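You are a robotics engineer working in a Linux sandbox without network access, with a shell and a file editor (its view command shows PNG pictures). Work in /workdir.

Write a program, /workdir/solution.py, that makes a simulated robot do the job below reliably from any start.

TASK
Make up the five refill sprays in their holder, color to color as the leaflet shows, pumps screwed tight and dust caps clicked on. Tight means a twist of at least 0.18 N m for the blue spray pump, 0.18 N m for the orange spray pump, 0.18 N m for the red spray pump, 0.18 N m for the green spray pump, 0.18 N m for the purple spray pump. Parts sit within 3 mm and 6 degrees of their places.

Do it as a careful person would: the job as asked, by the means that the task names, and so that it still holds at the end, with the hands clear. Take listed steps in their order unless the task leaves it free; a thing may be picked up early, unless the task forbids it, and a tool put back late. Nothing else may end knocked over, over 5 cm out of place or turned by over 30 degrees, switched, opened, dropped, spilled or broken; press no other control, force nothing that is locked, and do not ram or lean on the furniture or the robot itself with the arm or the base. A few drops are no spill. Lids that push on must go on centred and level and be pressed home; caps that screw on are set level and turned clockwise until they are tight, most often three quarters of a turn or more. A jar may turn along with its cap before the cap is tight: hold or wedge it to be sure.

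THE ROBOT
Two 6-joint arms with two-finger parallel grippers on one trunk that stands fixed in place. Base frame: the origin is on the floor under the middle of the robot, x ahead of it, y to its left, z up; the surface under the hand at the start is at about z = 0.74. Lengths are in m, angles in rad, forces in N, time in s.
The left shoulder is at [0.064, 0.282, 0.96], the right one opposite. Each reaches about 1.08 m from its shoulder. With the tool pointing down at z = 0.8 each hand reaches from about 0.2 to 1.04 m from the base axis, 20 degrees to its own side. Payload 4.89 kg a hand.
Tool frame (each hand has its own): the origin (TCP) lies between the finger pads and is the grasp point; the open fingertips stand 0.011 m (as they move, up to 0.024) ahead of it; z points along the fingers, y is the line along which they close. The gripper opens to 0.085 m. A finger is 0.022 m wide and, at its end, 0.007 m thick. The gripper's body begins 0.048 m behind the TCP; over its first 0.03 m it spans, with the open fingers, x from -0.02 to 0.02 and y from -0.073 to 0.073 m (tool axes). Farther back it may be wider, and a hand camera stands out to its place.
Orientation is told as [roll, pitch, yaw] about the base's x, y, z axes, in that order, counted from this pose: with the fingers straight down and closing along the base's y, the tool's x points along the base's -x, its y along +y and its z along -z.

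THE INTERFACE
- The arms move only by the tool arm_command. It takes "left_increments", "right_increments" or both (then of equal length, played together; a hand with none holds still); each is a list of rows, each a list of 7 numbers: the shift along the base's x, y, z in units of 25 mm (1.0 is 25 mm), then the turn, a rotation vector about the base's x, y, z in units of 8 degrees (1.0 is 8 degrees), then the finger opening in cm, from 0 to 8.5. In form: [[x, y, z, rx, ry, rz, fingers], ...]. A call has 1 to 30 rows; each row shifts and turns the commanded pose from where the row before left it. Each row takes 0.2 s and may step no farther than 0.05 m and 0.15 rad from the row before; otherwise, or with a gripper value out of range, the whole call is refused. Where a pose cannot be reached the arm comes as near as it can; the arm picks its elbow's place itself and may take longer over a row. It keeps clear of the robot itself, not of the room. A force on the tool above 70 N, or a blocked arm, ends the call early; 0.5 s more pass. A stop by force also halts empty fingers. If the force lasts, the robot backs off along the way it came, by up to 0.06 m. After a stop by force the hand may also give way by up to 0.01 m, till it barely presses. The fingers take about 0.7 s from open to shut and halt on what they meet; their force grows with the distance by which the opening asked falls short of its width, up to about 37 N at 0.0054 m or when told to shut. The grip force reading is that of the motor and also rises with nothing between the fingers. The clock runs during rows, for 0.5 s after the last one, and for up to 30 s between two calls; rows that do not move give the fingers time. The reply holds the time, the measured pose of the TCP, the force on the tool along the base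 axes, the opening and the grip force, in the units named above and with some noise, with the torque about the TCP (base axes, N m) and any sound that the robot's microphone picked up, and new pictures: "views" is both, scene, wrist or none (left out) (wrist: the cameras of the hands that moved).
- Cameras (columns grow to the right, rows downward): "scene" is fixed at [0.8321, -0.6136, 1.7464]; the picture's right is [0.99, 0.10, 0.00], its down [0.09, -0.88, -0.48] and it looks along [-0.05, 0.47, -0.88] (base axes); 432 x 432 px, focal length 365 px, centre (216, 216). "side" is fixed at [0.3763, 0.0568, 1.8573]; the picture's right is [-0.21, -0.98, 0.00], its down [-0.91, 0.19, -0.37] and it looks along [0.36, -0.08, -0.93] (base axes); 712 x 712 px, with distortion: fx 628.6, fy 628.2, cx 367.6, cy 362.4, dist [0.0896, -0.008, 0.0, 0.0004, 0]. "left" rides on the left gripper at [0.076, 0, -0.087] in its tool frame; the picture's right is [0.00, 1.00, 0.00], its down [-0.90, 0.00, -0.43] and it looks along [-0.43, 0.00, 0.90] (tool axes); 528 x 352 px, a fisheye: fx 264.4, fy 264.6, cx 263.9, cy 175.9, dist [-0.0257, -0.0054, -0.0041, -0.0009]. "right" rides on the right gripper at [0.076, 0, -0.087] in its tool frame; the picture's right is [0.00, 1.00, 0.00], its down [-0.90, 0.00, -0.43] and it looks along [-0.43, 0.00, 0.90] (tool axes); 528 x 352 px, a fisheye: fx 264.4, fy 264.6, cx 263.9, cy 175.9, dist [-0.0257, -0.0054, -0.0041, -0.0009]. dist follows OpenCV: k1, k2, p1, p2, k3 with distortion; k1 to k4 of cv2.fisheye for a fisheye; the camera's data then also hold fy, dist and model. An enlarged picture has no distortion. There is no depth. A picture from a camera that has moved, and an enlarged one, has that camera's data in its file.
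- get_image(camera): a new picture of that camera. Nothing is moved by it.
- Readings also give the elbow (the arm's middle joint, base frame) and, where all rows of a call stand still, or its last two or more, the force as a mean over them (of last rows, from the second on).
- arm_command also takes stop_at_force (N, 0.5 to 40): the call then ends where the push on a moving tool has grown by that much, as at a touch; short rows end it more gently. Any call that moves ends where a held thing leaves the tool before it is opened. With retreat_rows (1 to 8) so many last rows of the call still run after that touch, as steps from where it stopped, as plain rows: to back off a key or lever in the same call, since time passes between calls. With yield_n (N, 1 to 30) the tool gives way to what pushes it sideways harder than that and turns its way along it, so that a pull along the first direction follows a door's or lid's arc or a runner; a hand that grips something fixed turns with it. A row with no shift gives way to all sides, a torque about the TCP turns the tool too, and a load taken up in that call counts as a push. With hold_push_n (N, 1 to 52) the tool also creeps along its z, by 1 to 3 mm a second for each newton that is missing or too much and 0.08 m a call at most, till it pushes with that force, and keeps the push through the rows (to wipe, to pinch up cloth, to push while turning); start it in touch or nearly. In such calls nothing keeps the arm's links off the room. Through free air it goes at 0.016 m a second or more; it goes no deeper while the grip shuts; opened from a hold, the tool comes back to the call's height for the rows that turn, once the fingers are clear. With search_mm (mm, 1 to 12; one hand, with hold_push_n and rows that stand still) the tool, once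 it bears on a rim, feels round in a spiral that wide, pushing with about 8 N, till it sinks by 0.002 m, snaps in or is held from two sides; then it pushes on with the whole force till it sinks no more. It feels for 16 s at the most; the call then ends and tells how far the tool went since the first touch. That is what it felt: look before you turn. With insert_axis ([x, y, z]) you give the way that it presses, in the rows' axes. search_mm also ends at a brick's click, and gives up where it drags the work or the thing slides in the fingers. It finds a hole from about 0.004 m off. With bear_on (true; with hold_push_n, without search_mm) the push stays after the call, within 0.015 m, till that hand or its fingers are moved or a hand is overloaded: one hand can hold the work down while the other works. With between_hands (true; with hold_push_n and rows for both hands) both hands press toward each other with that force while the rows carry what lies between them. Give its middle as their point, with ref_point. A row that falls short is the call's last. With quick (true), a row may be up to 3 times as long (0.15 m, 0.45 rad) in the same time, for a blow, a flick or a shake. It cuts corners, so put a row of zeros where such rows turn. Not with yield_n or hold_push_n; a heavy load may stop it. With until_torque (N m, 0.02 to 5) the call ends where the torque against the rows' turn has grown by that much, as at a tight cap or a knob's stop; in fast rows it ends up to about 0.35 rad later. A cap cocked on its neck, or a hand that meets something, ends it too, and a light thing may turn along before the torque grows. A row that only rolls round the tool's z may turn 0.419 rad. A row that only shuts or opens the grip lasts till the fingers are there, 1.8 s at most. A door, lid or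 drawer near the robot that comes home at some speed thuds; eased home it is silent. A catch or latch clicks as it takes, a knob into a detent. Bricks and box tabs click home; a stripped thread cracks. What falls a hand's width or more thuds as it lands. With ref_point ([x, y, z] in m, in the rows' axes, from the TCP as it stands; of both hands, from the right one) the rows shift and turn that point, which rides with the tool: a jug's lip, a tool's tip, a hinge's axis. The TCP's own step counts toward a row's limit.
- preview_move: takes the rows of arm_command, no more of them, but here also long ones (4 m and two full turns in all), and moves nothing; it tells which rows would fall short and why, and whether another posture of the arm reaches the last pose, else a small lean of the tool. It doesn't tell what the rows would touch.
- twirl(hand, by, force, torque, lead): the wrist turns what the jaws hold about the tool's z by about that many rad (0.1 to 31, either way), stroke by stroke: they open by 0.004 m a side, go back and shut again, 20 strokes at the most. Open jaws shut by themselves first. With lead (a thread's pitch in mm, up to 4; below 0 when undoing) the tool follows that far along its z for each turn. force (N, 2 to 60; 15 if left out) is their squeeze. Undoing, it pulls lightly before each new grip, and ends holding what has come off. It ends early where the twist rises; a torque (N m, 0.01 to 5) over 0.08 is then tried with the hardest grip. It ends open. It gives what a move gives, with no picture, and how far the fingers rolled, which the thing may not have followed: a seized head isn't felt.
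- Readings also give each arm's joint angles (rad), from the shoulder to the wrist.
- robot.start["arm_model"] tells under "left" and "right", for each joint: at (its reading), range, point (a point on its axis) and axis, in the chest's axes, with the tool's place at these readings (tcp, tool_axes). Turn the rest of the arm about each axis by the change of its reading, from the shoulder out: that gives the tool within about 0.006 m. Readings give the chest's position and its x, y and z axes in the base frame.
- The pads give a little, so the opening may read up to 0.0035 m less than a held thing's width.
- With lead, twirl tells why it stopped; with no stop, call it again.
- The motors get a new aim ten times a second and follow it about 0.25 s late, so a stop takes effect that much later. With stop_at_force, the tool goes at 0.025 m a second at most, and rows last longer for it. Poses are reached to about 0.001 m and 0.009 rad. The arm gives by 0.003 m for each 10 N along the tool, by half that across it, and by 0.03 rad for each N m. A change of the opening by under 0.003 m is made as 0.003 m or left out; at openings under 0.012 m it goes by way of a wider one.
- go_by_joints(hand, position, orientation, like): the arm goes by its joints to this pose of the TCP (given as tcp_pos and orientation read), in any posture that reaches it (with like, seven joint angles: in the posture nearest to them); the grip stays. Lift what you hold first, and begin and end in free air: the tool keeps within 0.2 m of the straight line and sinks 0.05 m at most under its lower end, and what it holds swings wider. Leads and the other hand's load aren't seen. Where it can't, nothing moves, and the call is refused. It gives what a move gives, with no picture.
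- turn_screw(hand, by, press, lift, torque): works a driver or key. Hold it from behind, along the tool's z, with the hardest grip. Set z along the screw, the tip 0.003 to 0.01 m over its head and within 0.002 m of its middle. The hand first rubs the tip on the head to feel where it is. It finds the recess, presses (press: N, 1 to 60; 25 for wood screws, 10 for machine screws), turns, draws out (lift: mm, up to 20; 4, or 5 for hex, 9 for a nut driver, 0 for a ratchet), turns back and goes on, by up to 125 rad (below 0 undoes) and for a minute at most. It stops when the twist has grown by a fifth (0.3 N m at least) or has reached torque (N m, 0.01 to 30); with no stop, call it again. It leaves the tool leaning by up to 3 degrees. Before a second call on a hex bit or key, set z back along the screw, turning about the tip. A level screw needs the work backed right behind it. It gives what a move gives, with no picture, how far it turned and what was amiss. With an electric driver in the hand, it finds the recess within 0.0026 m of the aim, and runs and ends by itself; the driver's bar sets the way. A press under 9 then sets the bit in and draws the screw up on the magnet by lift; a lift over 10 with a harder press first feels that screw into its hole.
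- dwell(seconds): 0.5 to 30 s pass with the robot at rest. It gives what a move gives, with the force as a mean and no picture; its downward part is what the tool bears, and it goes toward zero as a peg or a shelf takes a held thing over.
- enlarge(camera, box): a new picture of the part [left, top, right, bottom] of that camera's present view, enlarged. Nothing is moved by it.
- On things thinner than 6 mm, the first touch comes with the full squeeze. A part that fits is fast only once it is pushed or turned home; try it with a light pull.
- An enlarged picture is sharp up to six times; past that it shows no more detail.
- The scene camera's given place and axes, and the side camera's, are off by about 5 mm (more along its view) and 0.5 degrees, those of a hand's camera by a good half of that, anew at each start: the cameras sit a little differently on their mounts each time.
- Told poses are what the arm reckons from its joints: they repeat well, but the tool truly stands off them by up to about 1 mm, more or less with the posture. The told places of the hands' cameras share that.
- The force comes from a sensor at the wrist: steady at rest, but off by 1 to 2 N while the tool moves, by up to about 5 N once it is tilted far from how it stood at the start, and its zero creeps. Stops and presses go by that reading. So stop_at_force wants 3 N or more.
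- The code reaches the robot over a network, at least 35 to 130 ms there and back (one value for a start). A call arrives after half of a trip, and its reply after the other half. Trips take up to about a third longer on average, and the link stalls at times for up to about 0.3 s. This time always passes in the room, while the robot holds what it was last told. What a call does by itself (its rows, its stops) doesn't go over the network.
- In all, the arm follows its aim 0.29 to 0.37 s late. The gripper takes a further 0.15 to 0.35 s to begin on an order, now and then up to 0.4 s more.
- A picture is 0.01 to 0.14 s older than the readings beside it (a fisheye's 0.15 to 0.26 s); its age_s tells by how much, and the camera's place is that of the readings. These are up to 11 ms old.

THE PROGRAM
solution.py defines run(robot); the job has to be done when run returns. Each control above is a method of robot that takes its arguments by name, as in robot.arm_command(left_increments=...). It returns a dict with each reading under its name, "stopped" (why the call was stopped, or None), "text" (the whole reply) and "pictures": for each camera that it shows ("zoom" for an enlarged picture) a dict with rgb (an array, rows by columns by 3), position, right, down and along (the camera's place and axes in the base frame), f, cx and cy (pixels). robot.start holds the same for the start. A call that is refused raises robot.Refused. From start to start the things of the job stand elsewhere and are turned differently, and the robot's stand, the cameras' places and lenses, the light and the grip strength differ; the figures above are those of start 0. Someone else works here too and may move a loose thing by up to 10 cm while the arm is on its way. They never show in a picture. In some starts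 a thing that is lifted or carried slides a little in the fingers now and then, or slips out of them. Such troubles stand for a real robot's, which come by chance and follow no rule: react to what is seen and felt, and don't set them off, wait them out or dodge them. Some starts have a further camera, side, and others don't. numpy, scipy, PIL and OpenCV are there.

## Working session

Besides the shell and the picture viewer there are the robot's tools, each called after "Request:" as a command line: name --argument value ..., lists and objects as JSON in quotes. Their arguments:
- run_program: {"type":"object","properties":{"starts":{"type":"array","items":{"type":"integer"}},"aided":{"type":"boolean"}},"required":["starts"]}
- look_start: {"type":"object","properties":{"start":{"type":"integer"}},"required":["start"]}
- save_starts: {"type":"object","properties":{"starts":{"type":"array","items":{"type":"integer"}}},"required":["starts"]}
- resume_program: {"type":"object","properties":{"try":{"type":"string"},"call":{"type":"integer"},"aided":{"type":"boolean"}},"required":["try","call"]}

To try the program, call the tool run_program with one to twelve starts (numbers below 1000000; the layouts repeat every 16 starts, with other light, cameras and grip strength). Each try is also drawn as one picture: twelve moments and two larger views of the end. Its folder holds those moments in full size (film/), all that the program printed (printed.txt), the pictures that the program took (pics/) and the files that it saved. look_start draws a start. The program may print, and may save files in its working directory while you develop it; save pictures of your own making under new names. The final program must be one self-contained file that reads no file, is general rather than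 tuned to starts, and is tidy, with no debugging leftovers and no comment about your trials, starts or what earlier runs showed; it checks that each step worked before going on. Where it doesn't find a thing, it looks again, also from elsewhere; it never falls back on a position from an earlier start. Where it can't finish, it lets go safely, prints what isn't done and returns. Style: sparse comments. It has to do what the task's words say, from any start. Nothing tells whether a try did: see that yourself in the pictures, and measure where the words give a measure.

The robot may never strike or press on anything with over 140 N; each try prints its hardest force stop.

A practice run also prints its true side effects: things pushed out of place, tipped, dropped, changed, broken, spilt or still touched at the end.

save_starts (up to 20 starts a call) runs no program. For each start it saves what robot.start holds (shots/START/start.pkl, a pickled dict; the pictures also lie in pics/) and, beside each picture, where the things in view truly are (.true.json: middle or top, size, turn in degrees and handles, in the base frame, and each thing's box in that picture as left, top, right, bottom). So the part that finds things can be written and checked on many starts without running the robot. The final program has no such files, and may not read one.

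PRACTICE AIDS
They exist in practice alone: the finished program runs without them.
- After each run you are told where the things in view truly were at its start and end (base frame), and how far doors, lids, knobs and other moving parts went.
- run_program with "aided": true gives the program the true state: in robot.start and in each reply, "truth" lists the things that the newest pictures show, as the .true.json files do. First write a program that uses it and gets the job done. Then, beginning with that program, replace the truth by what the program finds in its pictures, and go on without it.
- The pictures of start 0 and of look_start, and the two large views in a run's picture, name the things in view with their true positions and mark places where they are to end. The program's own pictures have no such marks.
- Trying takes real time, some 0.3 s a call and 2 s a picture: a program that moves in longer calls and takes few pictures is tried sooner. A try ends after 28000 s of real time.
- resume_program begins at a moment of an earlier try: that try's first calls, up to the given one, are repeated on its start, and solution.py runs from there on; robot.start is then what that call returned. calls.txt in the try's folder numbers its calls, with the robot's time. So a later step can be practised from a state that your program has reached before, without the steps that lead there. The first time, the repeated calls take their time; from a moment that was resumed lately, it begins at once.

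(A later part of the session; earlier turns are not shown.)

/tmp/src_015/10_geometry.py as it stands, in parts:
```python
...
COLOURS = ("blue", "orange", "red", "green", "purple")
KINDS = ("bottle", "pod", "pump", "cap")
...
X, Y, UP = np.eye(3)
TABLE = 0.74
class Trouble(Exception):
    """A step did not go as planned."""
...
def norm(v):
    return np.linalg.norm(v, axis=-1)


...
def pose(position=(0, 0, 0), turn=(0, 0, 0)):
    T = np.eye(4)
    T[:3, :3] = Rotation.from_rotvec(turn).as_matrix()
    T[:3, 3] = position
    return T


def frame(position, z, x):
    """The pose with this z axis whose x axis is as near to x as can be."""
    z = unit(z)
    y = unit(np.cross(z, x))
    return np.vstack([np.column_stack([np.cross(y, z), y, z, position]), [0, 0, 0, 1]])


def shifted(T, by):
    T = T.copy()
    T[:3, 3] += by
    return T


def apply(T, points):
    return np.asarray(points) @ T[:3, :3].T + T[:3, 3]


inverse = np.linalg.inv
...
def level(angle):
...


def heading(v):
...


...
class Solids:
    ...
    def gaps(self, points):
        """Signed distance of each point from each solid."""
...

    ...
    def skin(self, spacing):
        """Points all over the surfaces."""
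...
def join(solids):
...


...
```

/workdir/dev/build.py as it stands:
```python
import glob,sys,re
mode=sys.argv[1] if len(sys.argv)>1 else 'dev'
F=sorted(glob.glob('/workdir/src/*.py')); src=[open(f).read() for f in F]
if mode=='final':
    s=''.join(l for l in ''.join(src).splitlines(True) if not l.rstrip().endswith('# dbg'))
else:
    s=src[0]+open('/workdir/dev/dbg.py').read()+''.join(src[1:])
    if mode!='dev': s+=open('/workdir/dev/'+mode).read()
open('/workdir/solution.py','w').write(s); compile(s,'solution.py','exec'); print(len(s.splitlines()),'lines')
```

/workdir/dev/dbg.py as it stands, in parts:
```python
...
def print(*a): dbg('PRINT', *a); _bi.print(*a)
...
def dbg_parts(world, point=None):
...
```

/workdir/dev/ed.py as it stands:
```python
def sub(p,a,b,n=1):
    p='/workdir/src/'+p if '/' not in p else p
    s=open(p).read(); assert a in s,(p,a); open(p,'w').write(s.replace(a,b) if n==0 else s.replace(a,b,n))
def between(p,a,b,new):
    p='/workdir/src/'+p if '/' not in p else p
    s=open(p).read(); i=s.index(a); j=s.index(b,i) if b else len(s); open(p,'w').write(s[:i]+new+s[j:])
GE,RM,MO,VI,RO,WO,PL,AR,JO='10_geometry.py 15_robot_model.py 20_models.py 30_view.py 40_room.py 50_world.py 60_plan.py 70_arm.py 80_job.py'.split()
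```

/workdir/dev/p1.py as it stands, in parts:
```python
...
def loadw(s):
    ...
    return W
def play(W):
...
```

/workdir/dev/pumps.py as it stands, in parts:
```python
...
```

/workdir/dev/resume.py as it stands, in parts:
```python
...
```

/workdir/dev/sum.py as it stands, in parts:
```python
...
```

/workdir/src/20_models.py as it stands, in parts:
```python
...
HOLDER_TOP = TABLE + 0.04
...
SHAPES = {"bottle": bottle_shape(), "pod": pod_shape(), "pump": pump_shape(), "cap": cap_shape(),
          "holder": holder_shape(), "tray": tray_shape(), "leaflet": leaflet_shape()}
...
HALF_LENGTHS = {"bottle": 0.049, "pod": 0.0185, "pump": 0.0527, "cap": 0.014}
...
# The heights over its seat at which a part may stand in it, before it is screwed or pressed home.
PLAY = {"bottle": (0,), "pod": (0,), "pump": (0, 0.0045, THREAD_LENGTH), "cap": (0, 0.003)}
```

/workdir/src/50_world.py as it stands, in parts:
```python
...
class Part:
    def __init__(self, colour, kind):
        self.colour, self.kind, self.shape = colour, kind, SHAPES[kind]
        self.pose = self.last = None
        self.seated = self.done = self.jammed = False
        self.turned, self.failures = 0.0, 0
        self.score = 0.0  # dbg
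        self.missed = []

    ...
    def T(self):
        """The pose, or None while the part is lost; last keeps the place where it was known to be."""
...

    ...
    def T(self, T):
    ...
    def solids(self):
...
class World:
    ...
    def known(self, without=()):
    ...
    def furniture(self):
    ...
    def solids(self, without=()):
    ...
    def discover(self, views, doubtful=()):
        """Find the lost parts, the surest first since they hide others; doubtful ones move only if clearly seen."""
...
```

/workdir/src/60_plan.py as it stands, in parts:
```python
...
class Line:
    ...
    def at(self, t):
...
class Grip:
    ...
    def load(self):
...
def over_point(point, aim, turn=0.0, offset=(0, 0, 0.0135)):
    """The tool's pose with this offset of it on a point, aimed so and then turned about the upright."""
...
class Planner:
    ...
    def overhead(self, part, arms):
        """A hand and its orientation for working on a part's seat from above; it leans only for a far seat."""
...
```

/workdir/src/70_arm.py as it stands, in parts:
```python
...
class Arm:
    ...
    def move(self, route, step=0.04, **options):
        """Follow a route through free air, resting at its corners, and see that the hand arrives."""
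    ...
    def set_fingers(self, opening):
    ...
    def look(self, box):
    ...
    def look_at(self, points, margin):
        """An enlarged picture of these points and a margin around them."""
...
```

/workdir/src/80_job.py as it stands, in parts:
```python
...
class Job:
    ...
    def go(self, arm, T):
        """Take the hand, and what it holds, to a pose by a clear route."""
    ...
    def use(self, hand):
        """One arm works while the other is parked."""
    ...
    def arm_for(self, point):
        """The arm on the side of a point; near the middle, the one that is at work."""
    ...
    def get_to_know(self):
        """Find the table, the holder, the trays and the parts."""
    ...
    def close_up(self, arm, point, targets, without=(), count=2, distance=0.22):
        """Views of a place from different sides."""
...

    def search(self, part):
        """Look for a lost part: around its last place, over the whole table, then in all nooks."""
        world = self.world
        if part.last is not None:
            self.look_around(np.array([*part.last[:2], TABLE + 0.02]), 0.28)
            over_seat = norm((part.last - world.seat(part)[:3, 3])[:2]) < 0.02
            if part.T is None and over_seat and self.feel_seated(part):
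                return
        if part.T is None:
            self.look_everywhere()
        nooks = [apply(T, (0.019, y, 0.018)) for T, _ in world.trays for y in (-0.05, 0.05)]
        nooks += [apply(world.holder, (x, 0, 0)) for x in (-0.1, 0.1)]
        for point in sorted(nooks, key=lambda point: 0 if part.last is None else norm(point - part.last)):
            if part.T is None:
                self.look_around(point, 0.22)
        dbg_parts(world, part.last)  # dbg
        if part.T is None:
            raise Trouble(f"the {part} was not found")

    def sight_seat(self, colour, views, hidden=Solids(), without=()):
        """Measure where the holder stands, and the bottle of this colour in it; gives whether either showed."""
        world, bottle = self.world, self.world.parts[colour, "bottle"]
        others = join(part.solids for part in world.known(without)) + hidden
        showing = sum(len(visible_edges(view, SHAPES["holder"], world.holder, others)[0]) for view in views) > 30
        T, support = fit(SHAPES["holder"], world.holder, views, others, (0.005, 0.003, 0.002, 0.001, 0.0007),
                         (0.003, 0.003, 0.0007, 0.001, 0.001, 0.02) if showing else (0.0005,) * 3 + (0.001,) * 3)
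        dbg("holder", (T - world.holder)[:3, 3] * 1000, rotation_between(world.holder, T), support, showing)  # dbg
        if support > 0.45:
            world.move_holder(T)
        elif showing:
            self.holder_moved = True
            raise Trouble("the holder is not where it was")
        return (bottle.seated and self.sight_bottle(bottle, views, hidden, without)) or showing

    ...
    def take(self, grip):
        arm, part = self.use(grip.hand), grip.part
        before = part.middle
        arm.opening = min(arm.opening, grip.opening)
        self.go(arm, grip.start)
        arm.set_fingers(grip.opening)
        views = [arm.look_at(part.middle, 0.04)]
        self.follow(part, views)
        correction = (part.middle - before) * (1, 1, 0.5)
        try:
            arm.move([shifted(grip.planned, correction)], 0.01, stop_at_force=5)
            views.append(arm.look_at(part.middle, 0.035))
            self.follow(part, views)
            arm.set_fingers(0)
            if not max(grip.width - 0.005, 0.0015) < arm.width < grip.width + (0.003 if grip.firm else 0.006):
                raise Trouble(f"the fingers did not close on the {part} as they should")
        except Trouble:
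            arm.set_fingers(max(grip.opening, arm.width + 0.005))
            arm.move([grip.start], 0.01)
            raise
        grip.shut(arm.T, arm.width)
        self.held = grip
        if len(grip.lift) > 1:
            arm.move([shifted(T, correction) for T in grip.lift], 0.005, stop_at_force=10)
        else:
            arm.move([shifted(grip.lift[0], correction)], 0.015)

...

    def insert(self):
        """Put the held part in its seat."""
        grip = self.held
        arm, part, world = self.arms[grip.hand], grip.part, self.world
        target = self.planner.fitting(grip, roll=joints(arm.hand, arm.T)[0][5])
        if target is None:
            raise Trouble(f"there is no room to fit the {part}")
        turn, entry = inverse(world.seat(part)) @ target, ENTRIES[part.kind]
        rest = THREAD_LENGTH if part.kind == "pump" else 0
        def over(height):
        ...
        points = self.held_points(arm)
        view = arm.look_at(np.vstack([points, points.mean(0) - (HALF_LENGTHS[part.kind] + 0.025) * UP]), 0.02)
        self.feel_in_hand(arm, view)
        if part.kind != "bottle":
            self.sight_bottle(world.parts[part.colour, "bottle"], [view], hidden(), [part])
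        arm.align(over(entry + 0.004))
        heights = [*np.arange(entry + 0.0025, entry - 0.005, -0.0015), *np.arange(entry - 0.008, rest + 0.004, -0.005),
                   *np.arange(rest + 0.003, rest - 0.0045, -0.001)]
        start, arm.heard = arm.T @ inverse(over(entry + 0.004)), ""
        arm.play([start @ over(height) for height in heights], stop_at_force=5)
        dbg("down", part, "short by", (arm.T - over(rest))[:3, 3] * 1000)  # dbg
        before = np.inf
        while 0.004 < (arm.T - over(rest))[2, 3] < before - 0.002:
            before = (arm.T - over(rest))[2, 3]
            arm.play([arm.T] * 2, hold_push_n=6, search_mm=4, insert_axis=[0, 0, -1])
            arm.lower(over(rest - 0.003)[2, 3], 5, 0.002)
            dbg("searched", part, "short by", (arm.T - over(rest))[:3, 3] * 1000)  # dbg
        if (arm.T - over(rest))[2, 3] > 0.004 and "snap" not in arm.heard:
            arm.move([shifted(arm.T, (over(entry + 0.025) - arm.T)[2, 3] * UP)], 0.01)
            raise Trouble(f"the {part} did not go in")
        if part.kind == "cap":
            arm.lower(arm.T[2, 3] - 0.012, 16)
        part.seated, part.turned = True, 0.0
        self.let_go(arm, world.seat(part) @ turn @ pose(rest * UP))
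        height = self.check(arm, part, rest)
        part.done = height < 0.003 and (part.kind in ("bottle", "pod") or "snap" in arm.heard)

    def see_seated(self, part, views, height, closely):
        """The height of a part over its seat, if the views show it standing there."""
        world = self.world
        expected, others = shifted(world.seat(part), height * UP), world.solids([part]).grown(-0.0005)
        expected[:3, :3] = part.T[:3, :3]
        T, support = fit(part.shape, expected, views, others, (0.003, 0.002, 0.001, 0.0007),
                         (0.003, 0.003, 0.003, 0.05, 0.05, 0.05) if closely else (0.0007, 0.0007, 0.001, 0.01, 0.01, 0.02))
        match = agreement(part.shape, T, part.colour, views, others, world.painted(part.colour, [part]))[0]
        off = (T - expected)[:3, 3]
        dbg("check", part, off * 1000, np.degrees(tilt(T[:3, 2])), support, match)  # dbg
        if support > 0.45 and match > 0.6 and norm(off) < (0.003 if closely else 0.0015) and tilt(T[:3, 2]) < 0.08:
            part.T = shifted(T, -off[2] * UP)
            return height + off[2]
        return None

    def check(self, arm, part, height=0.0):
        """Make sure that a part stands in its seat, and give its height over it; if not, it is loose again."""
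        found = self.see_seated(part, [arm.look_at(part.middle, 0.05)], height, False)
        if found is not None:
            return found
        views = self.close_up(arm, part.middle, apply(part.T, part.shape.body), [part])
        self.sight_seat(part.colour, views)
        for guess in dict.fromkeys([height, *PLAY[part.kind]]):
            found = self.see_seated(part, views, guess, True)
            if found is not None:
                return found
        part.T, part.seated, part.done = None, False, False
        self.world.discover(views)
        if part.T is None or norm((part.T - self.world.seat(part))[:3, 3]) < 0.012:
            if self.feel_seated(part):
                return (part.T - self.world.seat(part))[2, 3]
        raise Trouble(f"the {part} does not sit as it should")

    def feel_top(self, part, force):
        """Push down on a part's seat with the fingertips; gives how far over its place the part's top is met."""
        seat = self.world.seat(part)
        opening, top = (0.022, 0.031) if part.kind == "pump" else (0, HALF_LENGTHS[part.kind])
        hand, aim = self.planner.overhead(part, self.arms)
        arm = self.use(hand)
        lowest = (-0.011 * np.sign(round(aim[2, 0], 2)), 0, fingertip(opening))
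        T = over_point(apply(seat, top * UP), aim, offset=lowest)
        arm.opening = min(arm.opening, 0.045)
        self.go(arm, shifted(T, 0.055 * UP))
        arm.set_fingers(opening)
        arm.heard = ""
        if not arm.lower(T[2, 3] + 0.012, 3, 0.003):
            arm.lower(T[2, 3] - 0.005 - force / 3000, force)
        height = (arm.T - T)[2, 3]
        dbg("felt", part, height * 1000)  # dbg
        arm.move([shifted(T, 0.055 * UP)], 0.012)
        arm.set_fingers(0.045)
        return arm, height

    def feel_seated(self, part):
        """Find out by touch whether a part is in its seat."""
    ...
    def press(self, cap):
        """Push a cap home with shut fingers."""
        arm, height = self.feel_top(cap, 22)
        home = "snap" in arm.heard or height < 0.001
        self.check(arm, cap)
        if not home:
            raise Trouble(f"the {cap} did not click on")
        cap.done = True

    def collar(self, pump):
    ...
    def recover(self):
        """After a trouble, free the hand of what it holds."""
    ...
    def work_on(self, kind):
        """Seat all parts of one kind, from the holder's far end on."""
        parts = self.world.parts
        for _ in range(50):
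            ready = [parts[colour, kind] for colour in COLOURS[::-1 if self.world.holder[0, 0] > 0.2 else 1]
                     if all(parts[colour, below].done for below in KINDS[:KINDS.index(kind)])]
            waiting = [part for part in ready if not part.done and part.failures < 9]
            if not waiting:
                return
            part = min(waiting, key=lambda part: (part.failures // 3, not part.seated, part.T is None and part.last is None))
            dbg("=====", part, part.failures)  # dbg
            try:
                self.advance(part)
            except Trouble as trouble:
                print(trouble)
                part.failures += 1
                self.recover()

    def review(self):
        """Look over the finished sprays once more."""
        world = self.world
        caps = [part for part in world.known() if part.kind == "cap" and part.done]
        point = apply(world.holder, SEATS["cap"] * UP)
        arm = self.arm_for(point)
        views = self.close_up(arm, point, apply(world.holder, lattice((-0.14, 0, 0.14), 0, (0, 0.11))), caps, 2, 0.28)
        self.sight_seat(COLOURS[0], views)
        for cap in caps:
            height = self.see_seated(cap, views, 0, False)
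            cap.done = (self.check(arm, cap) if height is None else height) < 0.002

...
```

View /workdir/v/a.png

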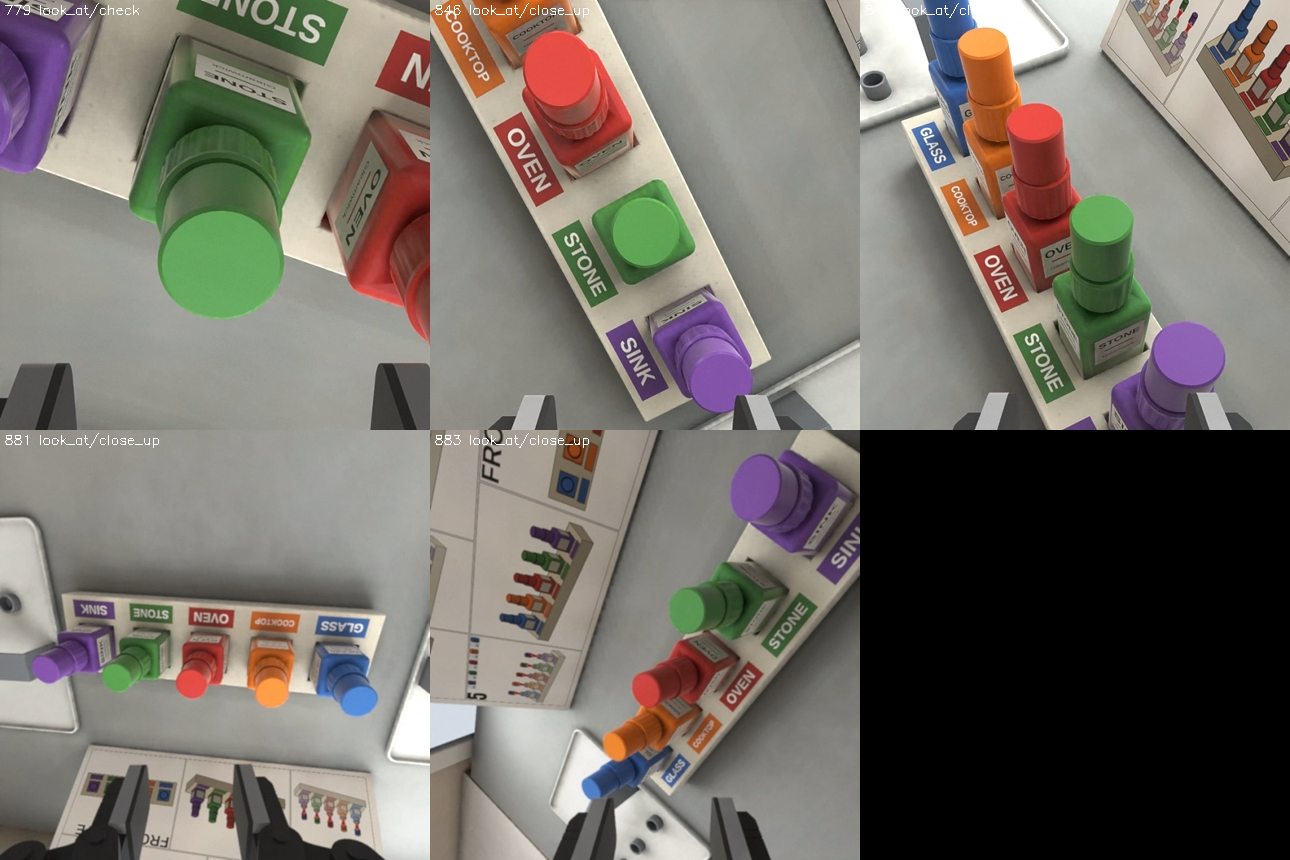

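```bash
cd /workdir; export OMP_NUM_THREADS=1 OPENBLAS_NUM_THREADS=1; cat > /tmp/e3.py <<'E'
import sys; sys.path.insert(0,'dev')
from ed import *
between(JO,"    def search(","    def sight_seat(",'''    def search(self, part):
        """Look for a lost part: around its last place, over the whole table, in its seat and in all nooks."""
        world, seat = self.world, self.world.seat(part)[:3, 3]
        last = seat if part.last is None else part.last
        nooks = [apply(T, (0.019, y, 0.018)) for T, _ in world.trays for y in (-0.05, 0.05)]
        nooks += [apply(world.holder, (x, 0, 0)) for x in (-0.1, 0.1)]
        looks = [(self.look_around, np.array([*last[:2], TABLE + 0.02]), 0.28), (self.look_everywhere,)]
        looks.insert(0 if norm((last - seat)[:2]) < 0.04 or part.failures > 1 else 2, (self.look_in_seat, part))
        looks += [(self.look_around, nook, 0.22) for nook in sorted(nooks, key=lambda nook: norm(nook - last))]
        for look, *arguments in looks:
            if part.T is None:
                look(*arguments)
        dbg_parts(world, part.last)  # dbg
        if part.T is None and not self.feel_seated(part):
            raise Trouble(f"the {part} was not found")

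    def look_in_seat(self, part):
        height = self.examine(self.arm_for(self.world.seat(part)[:3, 3]), part)[1]
        if height is not None:
            part.seated, part.done = True, part.kind in ("bottle", "pod") and height < 0.003

''')
sub(JO,"        expected[:3, :3] = part.T[:3, :3]\n","        if part.T is not None:\n            expected[:3, :3] = part.T[:3, :3]\n")
between(JO,"    def check(","    def feel_top(",'''    def examine(self, arm, part, height=0.0):
        """Views of a part's seat from two sides, and the part's height over it if they show it there."""
        seat = self.world.seat(part)
        views = self.close_up(arm, apply(seat, part.shape.middle), apply(seat, part.shape.body), [part])
        self.sight_seat(part.colour, views, part.shape.solids.at(seat))
        found = (self.see_seated(part, views, guess, True) for guess in dict.fromkeys([height, *PLAY[part.kind]]))
        return views, next((height for height in found if height is not None), None)

    def check(self, arm, part, height=0.0):
        """Make sure that a part stands in its seat, and give its height over it; if not, it is loose again."""
        found = self.see_seated(part, [arm.look_at(part.middle, 0.05)], height, False)
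        if found is None:
            views, found = self.examine(arm, part, height)
        if found is not None:
            return found
        part.T, part.seated, part.done = None, False, False
        self.world.discover(views)
        if part.T is None or norm((part.T - self.world.seat(part))[:3, 3]) < 0.012:
            if self.feel_seated(part):
                return (part.T - self.world.seat(part))[2, 3]
        raise Trouble(f"the {part} does not sit as it should")

''')
sub(JO,'''home = "snap" in arm.heard or height < 0.001''','''home = "snap" in arm.heard or height < 0.002''')
E
python /tmp/e3.py; python dev/pumps.py 017 cap | awk '{print $1,$3,$4,$5,$(NF-1),$NF}' | tr '\n' ';'; grep -h "felt" runs/01[57]_start*/dbg.txt | cut -d']' -f2 | tr '\n' ';'; echo; python dev/sum.py 017 | cut -c1-200 | head -70
```

```text
2 blu l sl30 z 1.175;2 ora l sl0 z 1.172;2 red r sl0 z 1.23;2 gre r sl0 z 1.45;2 pur l sl15 z 1.457;10 pur l sl1 z 1.337;10 gre r sl14 z 0.954;10 red r sl15 z 1.27;10 ora l sl15 z 0.809;10 blu l sl15 z 0.74;11 ora l sl0 z 1.174;11 red r sl15 z 1.473;11 gre r sl0 z 1.5;11 pur l sl15 z 1.5;12 blu l sl30 z 1.8;12 ora l sl15 z 0.956;12 red r sl30 z 1.6;12 gre r sl0 z 1.302;12 pur l sl0 z 1.11;14 blu l sl0 z 1.42;14 ora l sl0 z 1.247;14 red r sl0 z 1.081;14 pur l sl15 z 1.7;15 blu l sl0 z 0.869;15 ora l sl0 z 1.312;15 red r sl31 z 1.277;15 pur l sl15 z 1.8; felt orange bottle -1.641; felt red bottle -0.755; felt orange pod -1.140; felt green cap 1.539; felt green cap 1.539; felt green cap 1.439; felt green cap 1.751; felt green cap 1.274; felt green cap 1.374; felt green cap 1.274; felt green cap 0.774; felt blue bottle -0.692; felt red bottle -0.216; felt purple bottle -0.015;
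## 017_start2 layout 2 [730 2077s] aside 2
    [53 118s] practice drop of the blue bottle
    [68 177s] felt blue bottle -0.692
    [113 265s] practice drop of the red bottle
    [126 309s] felt red bottle -0.216
    [166 392s] practice drop of the purple bottle
    [179 432s] felt purple bottle -0.015
    [333 735s] practice drop of the blue pump
    [372 838s] searched blue pump short by [-0.5  1.6 -1.1]
    [494 1398s] searched green pump short by [ 2.3 -0.9 -0.8]
    [587 1792s] practice drop of the blue cap
    [730 2077s] All five sprays are made up.
## 017_start10 layout 10 [848 2279s] aside 6
    [80 172s] practice drop of the green bottle
    [130 283s] practice drop of the red bottle
    [258 536s] practice drop of the green pod
    [350 748s] practice drop of the orange pod
    [399 851s] practice drop of the blue pod
    [443 964s] the part has slipped out of the right hand
    [848 2279s] All five sprays are made up.
## 017_start11 layout 11 [1101 2918s] aside 2
    [76 164s] practice drop of the orange bottle
    [89 211s] felt orange bottle -1.641
    [156 357s] practice drop of the purple bottle
    [196 449s] searched purple bottle short by [-1.5  1.7  1.9]
    [212 483s] practice drop of the blue pod
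    [230 533s] the blue pod is not where it was
    [257 603s] practice drop of the orange pod
    [304 696s] practice drop of the red pod
    [452 1020s] the blue pod was not found
    [967 2544s] searched purple pump short by [ 1.8  1.1 -0.5]
    [1101 2918s] Not done: blue pod, blue pump, blue cap
## 017_start12 layout 12 [935 2458s] aside 4
    [54 117s] practice drop of the blue bottle
    [160 350s] practice drop of the red bottle
    [174 400s] felt red bottle -0.755
    [261 581s] practice drop of the orange pod
    [276 614s] felt orange pod -1.140
    [630 1624s] practice drop of the green pump
    [781 2119s] practice drop of the red cap
    [835 2246s] the red cap is not where it was
    [935 2458s] All five sprays are made up.
## 017_start14 layout 14 [1165 3052s] aside 5
    [76 154s] practice drop of the orange bottle
    [137 299s] searched orange bottle short by [-0.805 -0.07  -1.279]
    [317 660s] practice drop of the green pod
    [336 715s] the green pod is not where it was
    [399 867s] the green pod was not found
    [927 2232s] searched orange pump short by [ 1.6 -0.8 -0.3]
    [991 2494s] searched red pump short by [-0.1  5.1  0.3]
    [1165 3052s] Not done: green pod, green pump, green cap
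## 017_start15 layout 15 [884 2402s] aside 5
    [220 465s] practice drop of the blue pod
    [290 590s] practice drop of the red pod
    [559 1492s] searched green pump short by [0.8 3.1 0.5]
    [686 1928s] practice drop of the red cap
    [755 2081s] practice drop of the green cap
    [770 2131s] felt green cap 1.539
    [779 2153s] the green cap did not click on
    [783 2166s] felt green cap 1.439
    [786 2170s] the green cap did not click on
    [800 2202s] practice drop of the purple cap
    [840 2292s] felt green cap 1.751
    [848 2306s] the green cap did not click on
    [853 2325s] felt green cap 1.274
    [856 2329s] the green cap did not click on
    [860 2343s] felt green cap 1.374
    [863 2347s] the green cap did not click on
    [867 2360s] felt green cap 1.274
    [870 2365s] the green cap did not click on
```

```bash
cd /workdir; export OMP_NUM_THREADS=1 OPENBLAS_NUM_THREADS=1; cat > dev/x_one.py <<'E'

def _tr(self,tag):
    r=self.robot.get_image(camera='scene')
    print(tag,[(t['name'],t.get('middle'),) for t in r['truth'] if 'cap' in t['name'] and 'purple' not in t['name'] or 'green' in t['name']])
def _work(self):
    self.get_to_know()
    p=self.world.parts['green','cap']; p.T=self.world.seat(p); p.seated=True
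    _tr(self,'dropped')
    a,h=self.feel_top(p,3); print('felt',h,a.heard); _tr(self,'3N')
    a,h=self.feel_top(p,22); print('felt',h,a.heard); _tr(self,'22N')
    a,h=self.feel_top(p,38); print('felt',h,a.heard); _tr(self,'38N')
    hand,aim=self.planner.overhead(p,self.arms); a=self.use(hand)
    T=over_point(p.T[:3,3]+.004*UP,aim,offset=(0,0,.018)); a.move([T],.01); a.set_fingers(0); a.move([shifted(T,.012*UP)],.003); _tr(self,'pulled'); print(a.heard)
    a.move([T],.003); a.set_fingers(.04); a.move([shifted(T,.05*UP)],.01); _tr(self,'end')
Job.work=_work
E
python dev/resume.py 017_start15 759 x_one.py; python - <<'E'
import json,glob
print(str(json.load(open(glob.glob('/workdir/shots/*/pics/*scene*.true.json')[0])))[:500])
E
```

```text
2229 lines
state of call 761 held False
{'time_s': 0.0, 'things': [{'name': 'bottle holder', 'centre': [0.787, -0.045, 0.76], 'size': [0.35, 0.09, 0.04], 'yaw': -90.0, 'tilt': 0, 'foot_top_z': [0.74, 0.78], 'box': [171, 147, 231, 263]}, {'name': 'blue refill bottle', 'centre': [0.872, 0.304, 0.793], 'size': [0.042, 0.042, 0.098], 'yaw': -142.0, 'tilt': 0, 'foot_top_z': [0.744, 0.842], 'box': [152, 297, 188, 351]}, {'name': 'blue refill pod', 'centre': [0.744, 0.29, 0.762], 'size': [0.023, 0.023, 0.037], 'yaw': -90.0, 'tilt': 0, 'foot_
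```

Request:
resume_program --try "017_start15" --call 760 --aided true

```text
start 15: the program ran to its end; ended at 2167 s after 34 calls; force stops 0; side effects: none; picture: runs/018_start15/film.png
truly, at the start (base frame, m): bottle holder middle [0.832, 0.047, 0.76], turned -93.0 degrees; blue refill bottle middle [0.953, 0.161, 0.789], turned -38.0 degrees; blue refill pod middle [0.794, 0.39, 0.762], turned -90.0 degrees; orange refill bottle middle [1.07, 0.551, 0.789], turned -35.0 degrees; orange refill pod middle [0.657, 0.147, 0.758], turned 68.0 degrees; red refill bottle middle [0.94, -0.32, 0.793], turned -90.0 degrees; red refill pod middle [0.726, 0.32, 0.762], turned -52.0 degrees; green refill bottle middle [1.076, 0.436, 0.789], turned 34.0 degrees; green refill pod middle [0.791, -0.283, 0.762], turned 99.0 degrees; purple refill bottle middle [1.019, -0.406, 0.789], turned 58.0 degrees; purple refill pod middle [0.794, -0.22, 0.762], turned -90.0 degrees; blue spray pump middle [0.634, 0.208, 0.756], turned 26.0 degrees; blue dust cap middle [0.708, 0.124, 0.754], turned 87.0 degrees; orange spray pump middle [0.707, 0.034, 0.756], turned -102.0 degrees; orange dust cap middle [0.744, 0.197, 0.754], turned -77.0 degrees; red spray pump middle [0.86, 0.39, 0.805], turned -90.0 degrees
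truly, at the end (base frame, m): bottle holder middle [0.832, 0.047, 0.76], turned -93.0 degrees; blue refill bottle middle [0.846, 0.182, 0.799], turned 0.0 degrees; blue refill pod middle [0.846, 0.182, 0.838], turned -107.0 degrees; orange refill bottle middle [0.843, 0.114, 0.799], turned -2.0 degrees; orange refill pod middle [0.843, 0.114, 0.838], turned 67.0 degrees; red refill bottle middle [0.84, 0.046, 0.799], turned -1.0 degrees; red refill pod middle [0.839, 0.046, 0.838], turned 61.0 degrees; green refill bottle middle [0.838, -0.021, 0.799], turned -93.0 degrees; green refill pod middle [0.837, -0.022, 0.838], turned 116.0 degrees; purple refill bottle middle [0.834, -0.09, 0.799], turned -1.0 degrees; purple refill pod middle [0.834, -0.09, 0.838], turned -87.0 degrees; blue spray pump middle [0.846, 0.182, 0.829], turned 160.0 degrees; blue dust cap middle [0.846, 0.182, 0.874], turned 87.0 degrees; orange spray pump middle [0.843, 0.114, 0.829], turned 164.0 degrees; orange dust cap middle [0.843, 0.114, 0.874], turned -79.0 degrees; red spray pump middle [0.84, 0.046, 0.829], turned -140.0 degrees
dropped [('green refill bottle', None), ('green refill pod', None), ('blue dust cap', None), ('orange dust cap', None)]
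felt 0.0016393640627283546 
3N [('green refill bottle', None), ('green refill pod', None), ('blue dust cap', None), ('orange dust cap', None)]
felt 0.0003393640627282757 snap
22N [('green refill bottle', None), ('green refill pod', None), ('blue dust cap', None), ('orange dust cap', None)]
felt -0.0003606359372716472 
38N [('green refill bottle', None), ('green refill pod', None), ('blue dust cap', None), ('orange dust cap', None)]
pulled [('green refill bottle', None), ('green refill pod', None), ('blue dust cap', None), ('orange dust cap', None)]

end [('green refill bottle', None), ('green refill pod', None), ('blue dust cap', None), ('orange dust cap', None)]
Not done: green cap, purple cap
```

```bash
cd /workdir; export OMP_NUM_THREADS=1 OPENBLAS_NUM_THREADS=1; cat > dev/x_one.py <<'E'

def _tr(self,tag):
    r=self.robot.get_image(camera='scene')
    print(tag,[(t['name'],t.get('centre'),) for t in r['truth'] if 'green' in t['name']], len(r['truth']))
def _work(self):
    self.get_to_know()
    p=self.world.parts['green','cap']; p.T=self.world.seat(p); p.seated=True
    _tr(self,'start')
    hand,aim=self.planner.overhead(p,self.arms); a=self.use(hand); a.set_fingers(.04)
    T=over_point(p.T[:3,3]+.004*UP,aim,offset=(0,0,.018)); self.go(a,shifted(T,.05*UP)); a.move([T],.01); a.set_fingers(0); a.move([shifted(T,.012*UP)],.003); _tr(self,'pulled'); print(a.heard,a.width)
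    a.move([T],.003); a.set_fingers(.04); a.move([shifted(T,.05*UP)],.01); _tr(self,'end')
    a,h=self.feel_top(p,38); print('felt',h,a.heard)
Job.work=_work
E
python dev/resume.py 017_start15 779 x_one.py; sed -n '770,773p' runs/017_start15/calls.txt
```

```text
2227 lines
state of call 779 held False
770 2130.7 s arm_command
771 2133.2 s arm_command
772 2135.5 s arm_command
773 2137.2 s arm_command
```

Request:
resume_program --try "017_start15" --call 779 --aided true

```text
start 15: the program ran to its end; ended at 2188 s after 20 calls; force stops 0; side effects: none; picture: runs/019_start15/film.png
truly, at the start (base frame, m): bottle holder middle [0.832, 0.047, 0.76], turned -93.0 degrees; blue refill bottle middle [0.953, 0.161, 0.789], turned -38.0 degrees; blue refill pod middle [0.794, 0.39, 0.762], turned -90.0 degrees; orange refill bottle middle [1.07, 0.551, 0.789], turned -35.0 degrees; orange refill pod middle [0.657, 0.147, 0.758], turned 68.0 degrees; red refill bottle middle [0.94, -0.32, 0.793], turned -90.0 degrees; red refill pod middle [0.726, 0.32, 0.762], turned -52.0 degrees; green refill bottle middle [1.076, 0.436, 0.789], turned 34.0 degrees; green refill pod middle [0.791, -0.283, 0.762], turned 99.0 degrees; purple refill bottle middle [1.019, -0.406, 0.789], turned 58.0 degrees; purple refill pod middle [0.794, -0.22, 0.762], turned -90.0 degrees; blue spray pump middle [0.634, 0.208, 0.756], turned 26.0 degrees; blue dust cap middle [0.708, 0.124, 0.754], turned 87.0 degrees; orange spray pump middle [0.707, 0.034, 0.756], turned -102.0 degrees; orange dust cap middle [0.744, 0.197, 0.754], turned -77.0 degrees; red spray pump middle [0.86, 0.39, 0.805], turned -90.0 degrees
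truly, at the end (base frame, m): bottle holder middle [0.832, 0.047, 0.76], turned -93.0 degrees; blue refill bottle middle [0.846, 0.182, 0.799], turned 0.0 degrees; orange refill bottle middle [0.843, 0.114, 0.799], turned -2.0 degrees; red refill bottle middle [0.84, 0.046, 0.799], turned -1.0 degrees; green refill bottle middle [0.837, -0.021, 0.799], turned -93.0 degrees; purple refill bottle middle [0.834, -0.09, 0.799], turned -1.0 degrees; blue spray pump middle [0.846, 0.182, 0.829], turned 160.0 degrees; blue dust cap middle [0.846, 0.182, 0.874], turned 87.0 degrees; orange spray pump middle [0.843, 0.114, 0.829], turned 164.0 degrees; orange dust cap middle [0.843, 0.114, 0.874], turned -79.0 degrees; red spray pump middle [0.84, 0.046, 0.829], turned -140.0 degrees; red dust cap middle [0.84, 0.046, 0.874], turned -24.0 degrees; green spray pump middle [0.837, -0.021, 0.829], turned 152.0 degrees; green dust cap middle [0.837, -0.02, 0.875], turned 44.0 degrees; purple spray pump middle [0.834, -0.09, 0.829], turned -73.0 degrees; purple dust cap middle [0.678, 0.406, 0.754], turned -30.0 degrees
start [('green refill bottle', [0.838, -0.021, 0.799]), ('green spray pump', [0.838, -0.021, 0.829]), ('green dust cap', [0.837, -0.021, 0.875])] 16
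pulled [('green refill bottle', [0.837, -0.021, 0.81]), ('green spray pump', [0.837, -0.021, 0.84]), ('green dust cap', [0.837, -0.021, 0.886])] 16
 0.0268
end [('green refill bottle', [0.836, -0.021, 0.799]), ('green spray pump', [0.836, -0.021, 0.829]), ('green dust cap', [0.836, -0.021, 0.875])] 16
felt 0.0008393640627283316 
Not done: green cap, purple cap
```

```bash
cd /workdir; export OMP_NUM_THREADS=1 OPENBLAS_NUM_THREADS=1; cat > /tmp/e4.py <<'E'
import sys; sys.path.insert(0,'dev')
from ed import *
sub(MO,'"cap": (0, 0.003)}','"cap": (0, 0.0015)}')
sub(WO,"self.seated = self.done = self.jammed = False","self.seated = self.done = self.jammed = self.clicked = False")
sub(JO,'''    def insert(self):''','''    def clicked(self, part):
        """Whether a click has been heard while working on this part."""
        for arm in self.arms.values():
            part.clicked, arm.heard = part.clicked or "snap" in arm.heard, ""
        return part.clicked

    def insert(self):''')
sub(JO,'''        start, arm.heard = arm.T @ inverse(over(entry + 0.004)), ""
''','''        start = arm.T @ inverse(over(entry + 0.004))
''')
sub(JO,'''> 0.004 and "snap" not in arm.heard:''','''> 0.004 and not self.clicked(part):''')
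sub(JO,'''(part.kind in ("bottle", "pod") or "snap" in arm.heard)''','''(part.kind in ("bottle", "pod") or part.kind == "cap" and self.clicked(part))''')
sub(JO,'''        arm.heard = ""
        if not arm.lower''','''        if not arm.lower''')
sub(JO,'''        arm, height = self.feel_top(cap, 22)
        home = "snap" in arm.heard or height < 0.002
        self.check(arm, cap)
        if not home:
            raise Trouble(f"the {cap} did not click on")
        cap.done = True
''','''        arm, height = self.feel_top(cap, 20 + 12 * (cap.failures % 2))
        cap.done = self.check(arm, cap) < 0.003 and (self.clicked(cap) or height < 0.0007)
        if not cap.done:
            raise Trouble(f"the {cap} did not click on")
''')
sub(JO,'''        self.held = grip
        if len(grip.lift)''','''        self.held, part.clicked = grip, False
        if len(grip.lift)''')
sub(JO,'''                self.recover()

''','''                self.recover()
            self.clicked(part)

''')
sub(JO,"if height is None else height) < 0.002","if height is None else height) < 0.003")
E
python /tmp/e4.py; python dev/build.py; cat dev/p2.py | head -50; cat > dev/q4.py <<'E'
from load import *
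import json
rows=[]
for s in range(16):
    d=pickle.load(open('dev/w%d.pkl'%s,'rb')); t=d['table']; mid=t[:,1].mean(); H=d['holder']
    tr=[a for a,b,c in d['trays']]
    P={k:T for k,T in d['parts'].items() if T is not None}
    o=[]
    for k,T in P.items():
        on=[apply(inverse(a),T[:3,3]) for a in tr]; on=[q for q in on if abs(q[0])<.14 and abs(q[1])<.11]
        nn=min(norm((T-U)[:2,3]) for q,U in P.items() if q!=k)
        rows.append((s,k[1],T[0,3]-t[0,0],T[1,3]-mid,T[0,3],T[1,3],bool(on),T[2,2]>.9,nn,SHAPES['holder'].plain.at(H).gaps(T[None,:3,3]).min()))
    print(s,'holder',(H[:2,3]-[t[0,0],mid]).round(2),'trays',[((a[:2,3]-[t[0,0],mid]).round(2).tolist(),round(np.degrees(heading(a[:3,0])))) for a in tr],'leaf',(d['leaflet'][:2,3]-[t[0,0],mid]).round(2),round(np.degrees(heading(d['leaflet'][:3,0]))))
for kind in KINDS:
  for on in (0,1):
    R=np.array([r[2:] for r in rows if r[1]==kind and r[6]==on],float)
    print(kind,'tray' if on else 'table',len(R),'upright',R[:,5].sum(),'min',R.min(0)[[0,1,2,3,6,7]].round(3),'max',R.max(0)[:4].round(3))
E
python dev/q4.py
```

```text
2208 lines
from p1 import *
np.set_printoptions(precision=3,suppress=True,linewidth=200)
def one(a):
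    s,c,k=a; W=loadw(s); P=Planner(W,PARK); p=W.parts[c,k]
    for q in W.parts.values():
        if KINDS.index(q.kind)<KINDS.index(k): q.T=W.seat(q); q.seated=True
    o='== %d %s %s axis %s\n'%(s,p,p.T[:3,3],p.T[:3,2]); R=[]; SP={h:P.space(h,[p]) for h in SIDES}
    for g in grips(p):
        sp=SP[g.hand]; T=p.T@g.G; op=max(.014,g.width+.007); R.append((min(sp.room(T,g.width),sp.room(T,op)),op,g,T,sp))
    for r,op,g,T,sp in sorted(R,key=lambda x:-x[0])[:4]:
        pts=np.vstack([c[0] for c in hand_skin(round(op*1000))]); G=sp.solids.gaps(apply(T,pts)); i,j=np.unravel_index(G.argmin(),G.shape)
        o+=' '.join(map(str,(g.hand[0],'b%.0f w%.0f h%.0f'%(np.degrees(g.slant),g.width*1e3,apply(g.G,[0,0,.02])[2]*1e3),'z',T[:3,2],'room %.1f'%(r*1e3),pts[j],sp.solids.size[i,:3],'in',sp.way_in(T,op,.0015)[1]>0,'out',bool(sp.way_out(T,g.width,g.load,.0015)),'stage',P.staging(g) is not None)))+'\n'
    return o
with mp.Pool(2) as P:
    for o in P.imap(one,eval(sys.argv[1])): print(o,end='',flush=True)
0 holder [0.43 0.  ] trays [([0.44, 0.36], 0), ([0.44, -0.3], 0)] leaf [0.6  0.04] -1
1 holder [0.44 0.03] trays [([0.44, 0.36], 0), ([0.44, -0.3], 0)] leaf [0.6  0.04] 0
2 holder [0.45 0.03] trays [([0.44, 0.37], 0), ([0.44, -0.29], 0)] leaf [0.6  0.05] 1
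3 holder [0.44 0.02] trays [([0.44, 0.36], 0), ([0.44, -0.3], 0)] leaf [0.6  0.02] 0
4 holder [0.44 0.03] trays [([0.44, 0.36], 0), ([0.46, -0.31], 1)] leaf [0.6  0.03] 0
5 holder [ 0.39 -0.01] trays [([0.44, 0.36], 0), ([0.44, -0.3], 0)] leaf [0.61 0.05] -2
6 holder [0.45 0.01] trays [([0.44, 0.36], 0), ([0.44, -0.3], 0)] leaf [0.61 0.02] -1
7 holder [0.44 0.03] trays [([0.44, 0.36], 0), ([0.44, -0.3], 0)] leaf [0.59 0.03] 0
8 holder [0.44 0.03] trays [([0.43, 0.36], 0), ([0.44, -0.3], 0)] leaf [0.61 0.02] 0
9 holder [0.44 0.  ] trays [([0.44, 0.36], 0), ([0.44, -0.3], 0)] leaf [0.6  0.05] -1
10 holder [ 0.4  -0.01] trays [([0.44, 0.35], 0), ([0.44, -0.3], 0)] leaf [0.61 0.  ] 2
11 holder [0.45 0.04] trays [([0.44, 0.36], 0), ([0.44, -0.3], 0)] leaf [0.6  0.02] 1
12 holder [0.4  0.02] trays [([0.44, 0.36], 0), ([0.44, -0.3], 0)] leaf [0.6  0.03] 0
13 holder [0.44 0.02] trays [([0.44, 0.36], -12), ([0.44, -0.3], 0)] leaf [0.61 0.02] 0
14 holder [0.43 0.04] trays [([0.45, 0.39], -6), ([0.44, -0.3], 0)] leaf [0.61 0.02] 0
15 holder [0.43 0.01] trays [([0.44, 0.36], 0), ([0.44, -0.3], 0)] leaf [0.61 0.03] 0
bottle table 64 upright 64.0 min [ 0.142 -0.49   0.484 -0.562  0.062  0.052] max [0.738 0.567 1.127 0.602]
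bottle tray 16 upright 16.0 min [ 0.33  -0.375  0.641 -0.445  0.056  0.112] max [0.552 0.416 0.946 0.375]
pod table 22 upright 22.0 min [ 0.154  0.043  0.499 -0.027  0.048  0.04 ] max [0.566 0.57  0.916 0.598]
pod tray 58 upright 58.0 min [ 0.322 -0.358  0.693 -0.478  0.04   0.08 ] max [0.558 0.423 0.908 0.454]
pump table 24 upright 0.0 min [0.171 0.    0.503 0.033 0.05  0.046] max [0.697 0.508 1.05  0.537]
pump tray 56 upright 21.0 min [ 0.338 -0.36   0.637 -0.478  0.042  0.058] max [0.568 0.461 0.948 0.44 ]
cap table 67 upright 67.0 min [ 0.14  -0.493  0.445 -0.544  0.048  0.035] max [0.744 0.526 1.043 0.595]
cap tray 13 upright 13.0 min [ 0.304 -0.361  0.603 -0.43   0.048  0.076] max [0.559 0.439 0.884 0.445]
```

```bash
cd /workdir; export OMP_NUM_THREADS=1 OPENBLAS_NUM_THREADS=1; cat > dev/q5.py <<'E'
from p1 import *
def scramble(seed):
    rng=np.random.default_rng(seed); W=loadw(seed%16); t=W.table; mid=t[:,1].mean()
    if rng.random()<.5:
        for _ in range(200):
            H=pose((t[0,0]+rng.uniform(.36,.45),mid+rng.uniform(-.03,.05),HOLDER_TOP),rng.uniform(0,6.3)*UP)
            S=join(SHAPES['tray'].solids.at(T) for T,_ in W.trays)+SHAPES['leaflet'].solids.at(W.leaflet)
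            if S.gaps(SHAPES['holder'].plain.at(H).skin(.02)).min()>.012: W.holder=H; break
    move=[]
    for p in W.parts.values():
        if p.T is None: continue
        soc=min(S.at(T).gaps(p.T[None,:3,3]*[1,1,0]+[0,0,.75]).min() for T,S in W.trays)<-.005
        if not(p.kind=='pump' and p.T[2,2]>.9 or p.kind=='pod' and soc): move.append(p)
    old={p:p.T for p in move}
    for p in move: p.T=None
    for p in sorted(move,key=lambda p:p.kind!='pump'):
        q=[apply(inverse(T),old[p][:3,3]) for T,_ in W.trays]; on=[i for i in range(2) if abs(q[i][0])<.14 and abs(q[i][1])<.11]
        S=W.solids()
        for n in range(3000):
            tray=on and n<1500
            xy=apply(W.trays[on[0]][0],[rng.uniform(-.125,.125),rng.uniform(-.095,.095),0])[:2] if tray else np.array([t[0,0]+rng.uniform(.14,.75),mid+rng.uniform(-.5,.58)])
            z=TABLE+.004*bool(tray)+(.0154 if p.kind=='pump' else HALF_LENGTHS[p.kind])
            T=frame([*xy,z],level(rng.uniform(0,6.3)),UP) if p.kind=='pump' else pose([*xy,z],rng.uniform(0,6.3)*UP)
            if min(norm(T[:3,3]-[.064,.282*s,.96]) for s in(1,-1))>1.08: continue
            pts=apply(T,p.shape.points)
            if not tray and min(np.abs(apply(inverse(U),pts)[:,:2]).__sub__([.14,.11]).max(1).min() for U,_ in W.trays)<.01: continue
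            if xy[0]>t[0,0]+.55 and abs(xy[1]-W.leaflet[1,3])<.25: continue
            if W.furniture().gaps(pts[pts[:,2]>z-(.009 if p.kind=='pump' else HALF_LENGTHS[p.kind]-.007)]).min()<.005: continue
            if join(o.solids for o in W.known()).gaps(pts).min(initial=1)<.014 or SHAPES['holder'].plain.at(W.holder).gaps(pts).min()<.02: continue
            p.T=T; break
    if W.holder[0,0]>.2: W.parts={(c,k):W.parts[c,k] for k in KINDS for c in COLOURS[::-1]}
    return W
class A:
    def off(self,T): return 0
if __name__=='__main__':
  for s in eval(sys.argv[1]):
    W=scramble(s); print(s,'yaw%.0f'%np.degrees(heading(W.holder[:3,0])),play(W),end='')
    P=Planner(W)
    for p in W.parts.values():
        if p.kind=='cap': p.T=None; p.seated=False
    for p in W.parts.values():
        if p.kind=='pump' and p.T is not None:
            try: P.overhead(p,{'left':A(),'right':A()})
            except Trouble as t: print('TROUBLE',t,end='')
    print(flush=True)
E
(nice python dev/q5.py "range(100,160)" > /tmp/q5.txt 2>&1 &) ; sleep 420; cut -c1-700 /tmp/q5.txt
```

```text
100 yaw-90 9s STAGE red pump l b120 g30 w31 room2.7 lift3 1s; 
101 yaw-27 12s STAGE orange pump l b105 g15 w31 room8.3 lift3 2s; STAGE blue pump l b90 g1 w31 room10.8 lift1 2s; 
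102 yaw107 11s red pod l b45 g45 w23 room4.6 lift3 1s; STAGE blue pump l b90 g1 w31 room10.8 lift1 1s; STAGE purple pump r b105 g15 w31 room5.6 lift1 2s; 
103 yaw-27 13s STAGE purple pump r b90 g1 w31 room3.2 lift1 1s; STAGE red pump l b127 g38 w4 room4.4 lift3 2s; STAGE orange pump l b90 g1 w31 room10.8 lift1 1s; STAGE blue pump r b90 g0 w31 room10.9 lift1 1s; 
104 yaw-90 9s STAGE purple pump r b90 g15 w24 room10.0 lift1 2s; 
105 yaw-90 36s STAGE purple bottle l b45 g45 w24 room18.9 lift1 1s; STAGE red pump l b97 g8 w4 room8.7 lift3 2s; STAGE green pump r b105 g15 w4 room7.6 lift3 2s; STAGE green cap r b18 g18 w26 room2.8 lift3 24s; 
106 yaw59 12s STAGE purple pump r b90 g45 w24 room9.6 lift3 1s; STAGE green pump r b97 g8 w31 room4.1 lift1 1s; STAGE blue pump l b90 g1 w31 room6.7 lift1 2s; 
107 yaw-88 13s STAGE red bottle l b45 g45 w24 room30.0 lift1 1s; STAGE blue pump l b90 g23 w24 room8.2 lift3 2s; STAGE orange pump r b90 g38 w24 room14.0 lift1 1s; STAGE purple pump r b135 g45 w4 room1.6 lift3 2s; 
108 yaw153 35s STAGE orange pump l b90 g1 w31 room10.8 lift1 2s; STAGE red pump l b90 g0 w19 room10.6 lift3 2s; STAGE blue cap l b39 g39 w27 room7.0 lift1 12s; STAGE purple cap r b39 g39 w27 room12.4 lift1 11s; 
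109 yaw-91 14s STAGE red pump l b53 g38 w19 room2.4 lift3 2s; STAGE green pump r b68 g23 w19 room8.3 lift3 2s; STAGE purple pump r b90 g0 w4 room10.5 lift1 3s; 
110 yaw-87 24s STAGE blue pump l b75 g15 w31 room2.3 lift3 2s; STAGE red pump l b97 g8 w4 room7.6 lift3 2s; STAGE orange cap l b35 g35 w26 room13.2 lift1 11s; 
111 yaw-122 9s STAGE blue pump r b90 g15 w24 room19.9 lift1 1s; 
112 yaw-61 15s STAGE purple bottle r b15 g15 w24 room12.5 lift1 1s; orange pod l b45 g45 w23 room10.9 lift3 1s; STAGE purple pump r b90 g0 w24 room9.4 lift1 1s; STAGE red pump l b120 g30 w31 room4.2 lift1 3s; STAGE orange pump l b120 g30 w4 room4.7 lift3 2s; 
113 yaw-140 19s green pod r b45 g45 w23 room6.5 lift3 1s; STAGE blue pump l b90 g0 w31 room11.1 lift1 1s; STAGE orange pump r b90 g1 w31 room10.8 lift1 2s; STAGE red pump l b90 g30 w24 room6.6 lift3 2s; STAGE green pump r b97 g8 w4 room6.2 lift1 5s; 
114 yaw-92 9s green bottle r b45 g45 w42 room30.0 lift1 0s; STAGE green pump r b90 g0 w4 room10.4 lift1 2s; 
115 yaw-90 7s 
116 yaw108 9s STAGE blue pump r b90 g15 w24 room18.7 lift1 1s; STAGE red pump l b90 g0 w31 room8.3 lift1 1s; 
117 yaw-27 11s STAGE red pump l b68 g23 w31 room7.0 lift3 2s; STAGE blue pump l b112 g23 w4 room6.4 lift1 2s; 
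118 yaw-92 11s STAGE purple pump r b68 g23 w19 room6.5 lift3 2s; STAGE orange cap r b45 g45 w27 room4.1 lift1 1s; 
119 yaw-90 11s STAGE blue pump r b97 g8 w31 room9.6 lift1 1s; STAGE red pump l b120 g30 w4 room5.2 lift3 3s; 
120 yaw-90 9s STAGE purple pump r b90 g0 w4 room2.7 lift3 1s; 
121 yaw-90 9s STAGE red pump l b90 g0 w31 room6.9 lift3 1s; STAGE purple pump r b90 g0 w31 room7.1 lift3 1s; 
122 yaw59 51s STAGE blue pod l b48 g48 w23 room4.9 lift3 38s; STAGE green pump r b75 g15 w31 room6.0 lift1 3s; STAGE blue pump l b90 g0 w24 room23.2 lift1 3s; 
```

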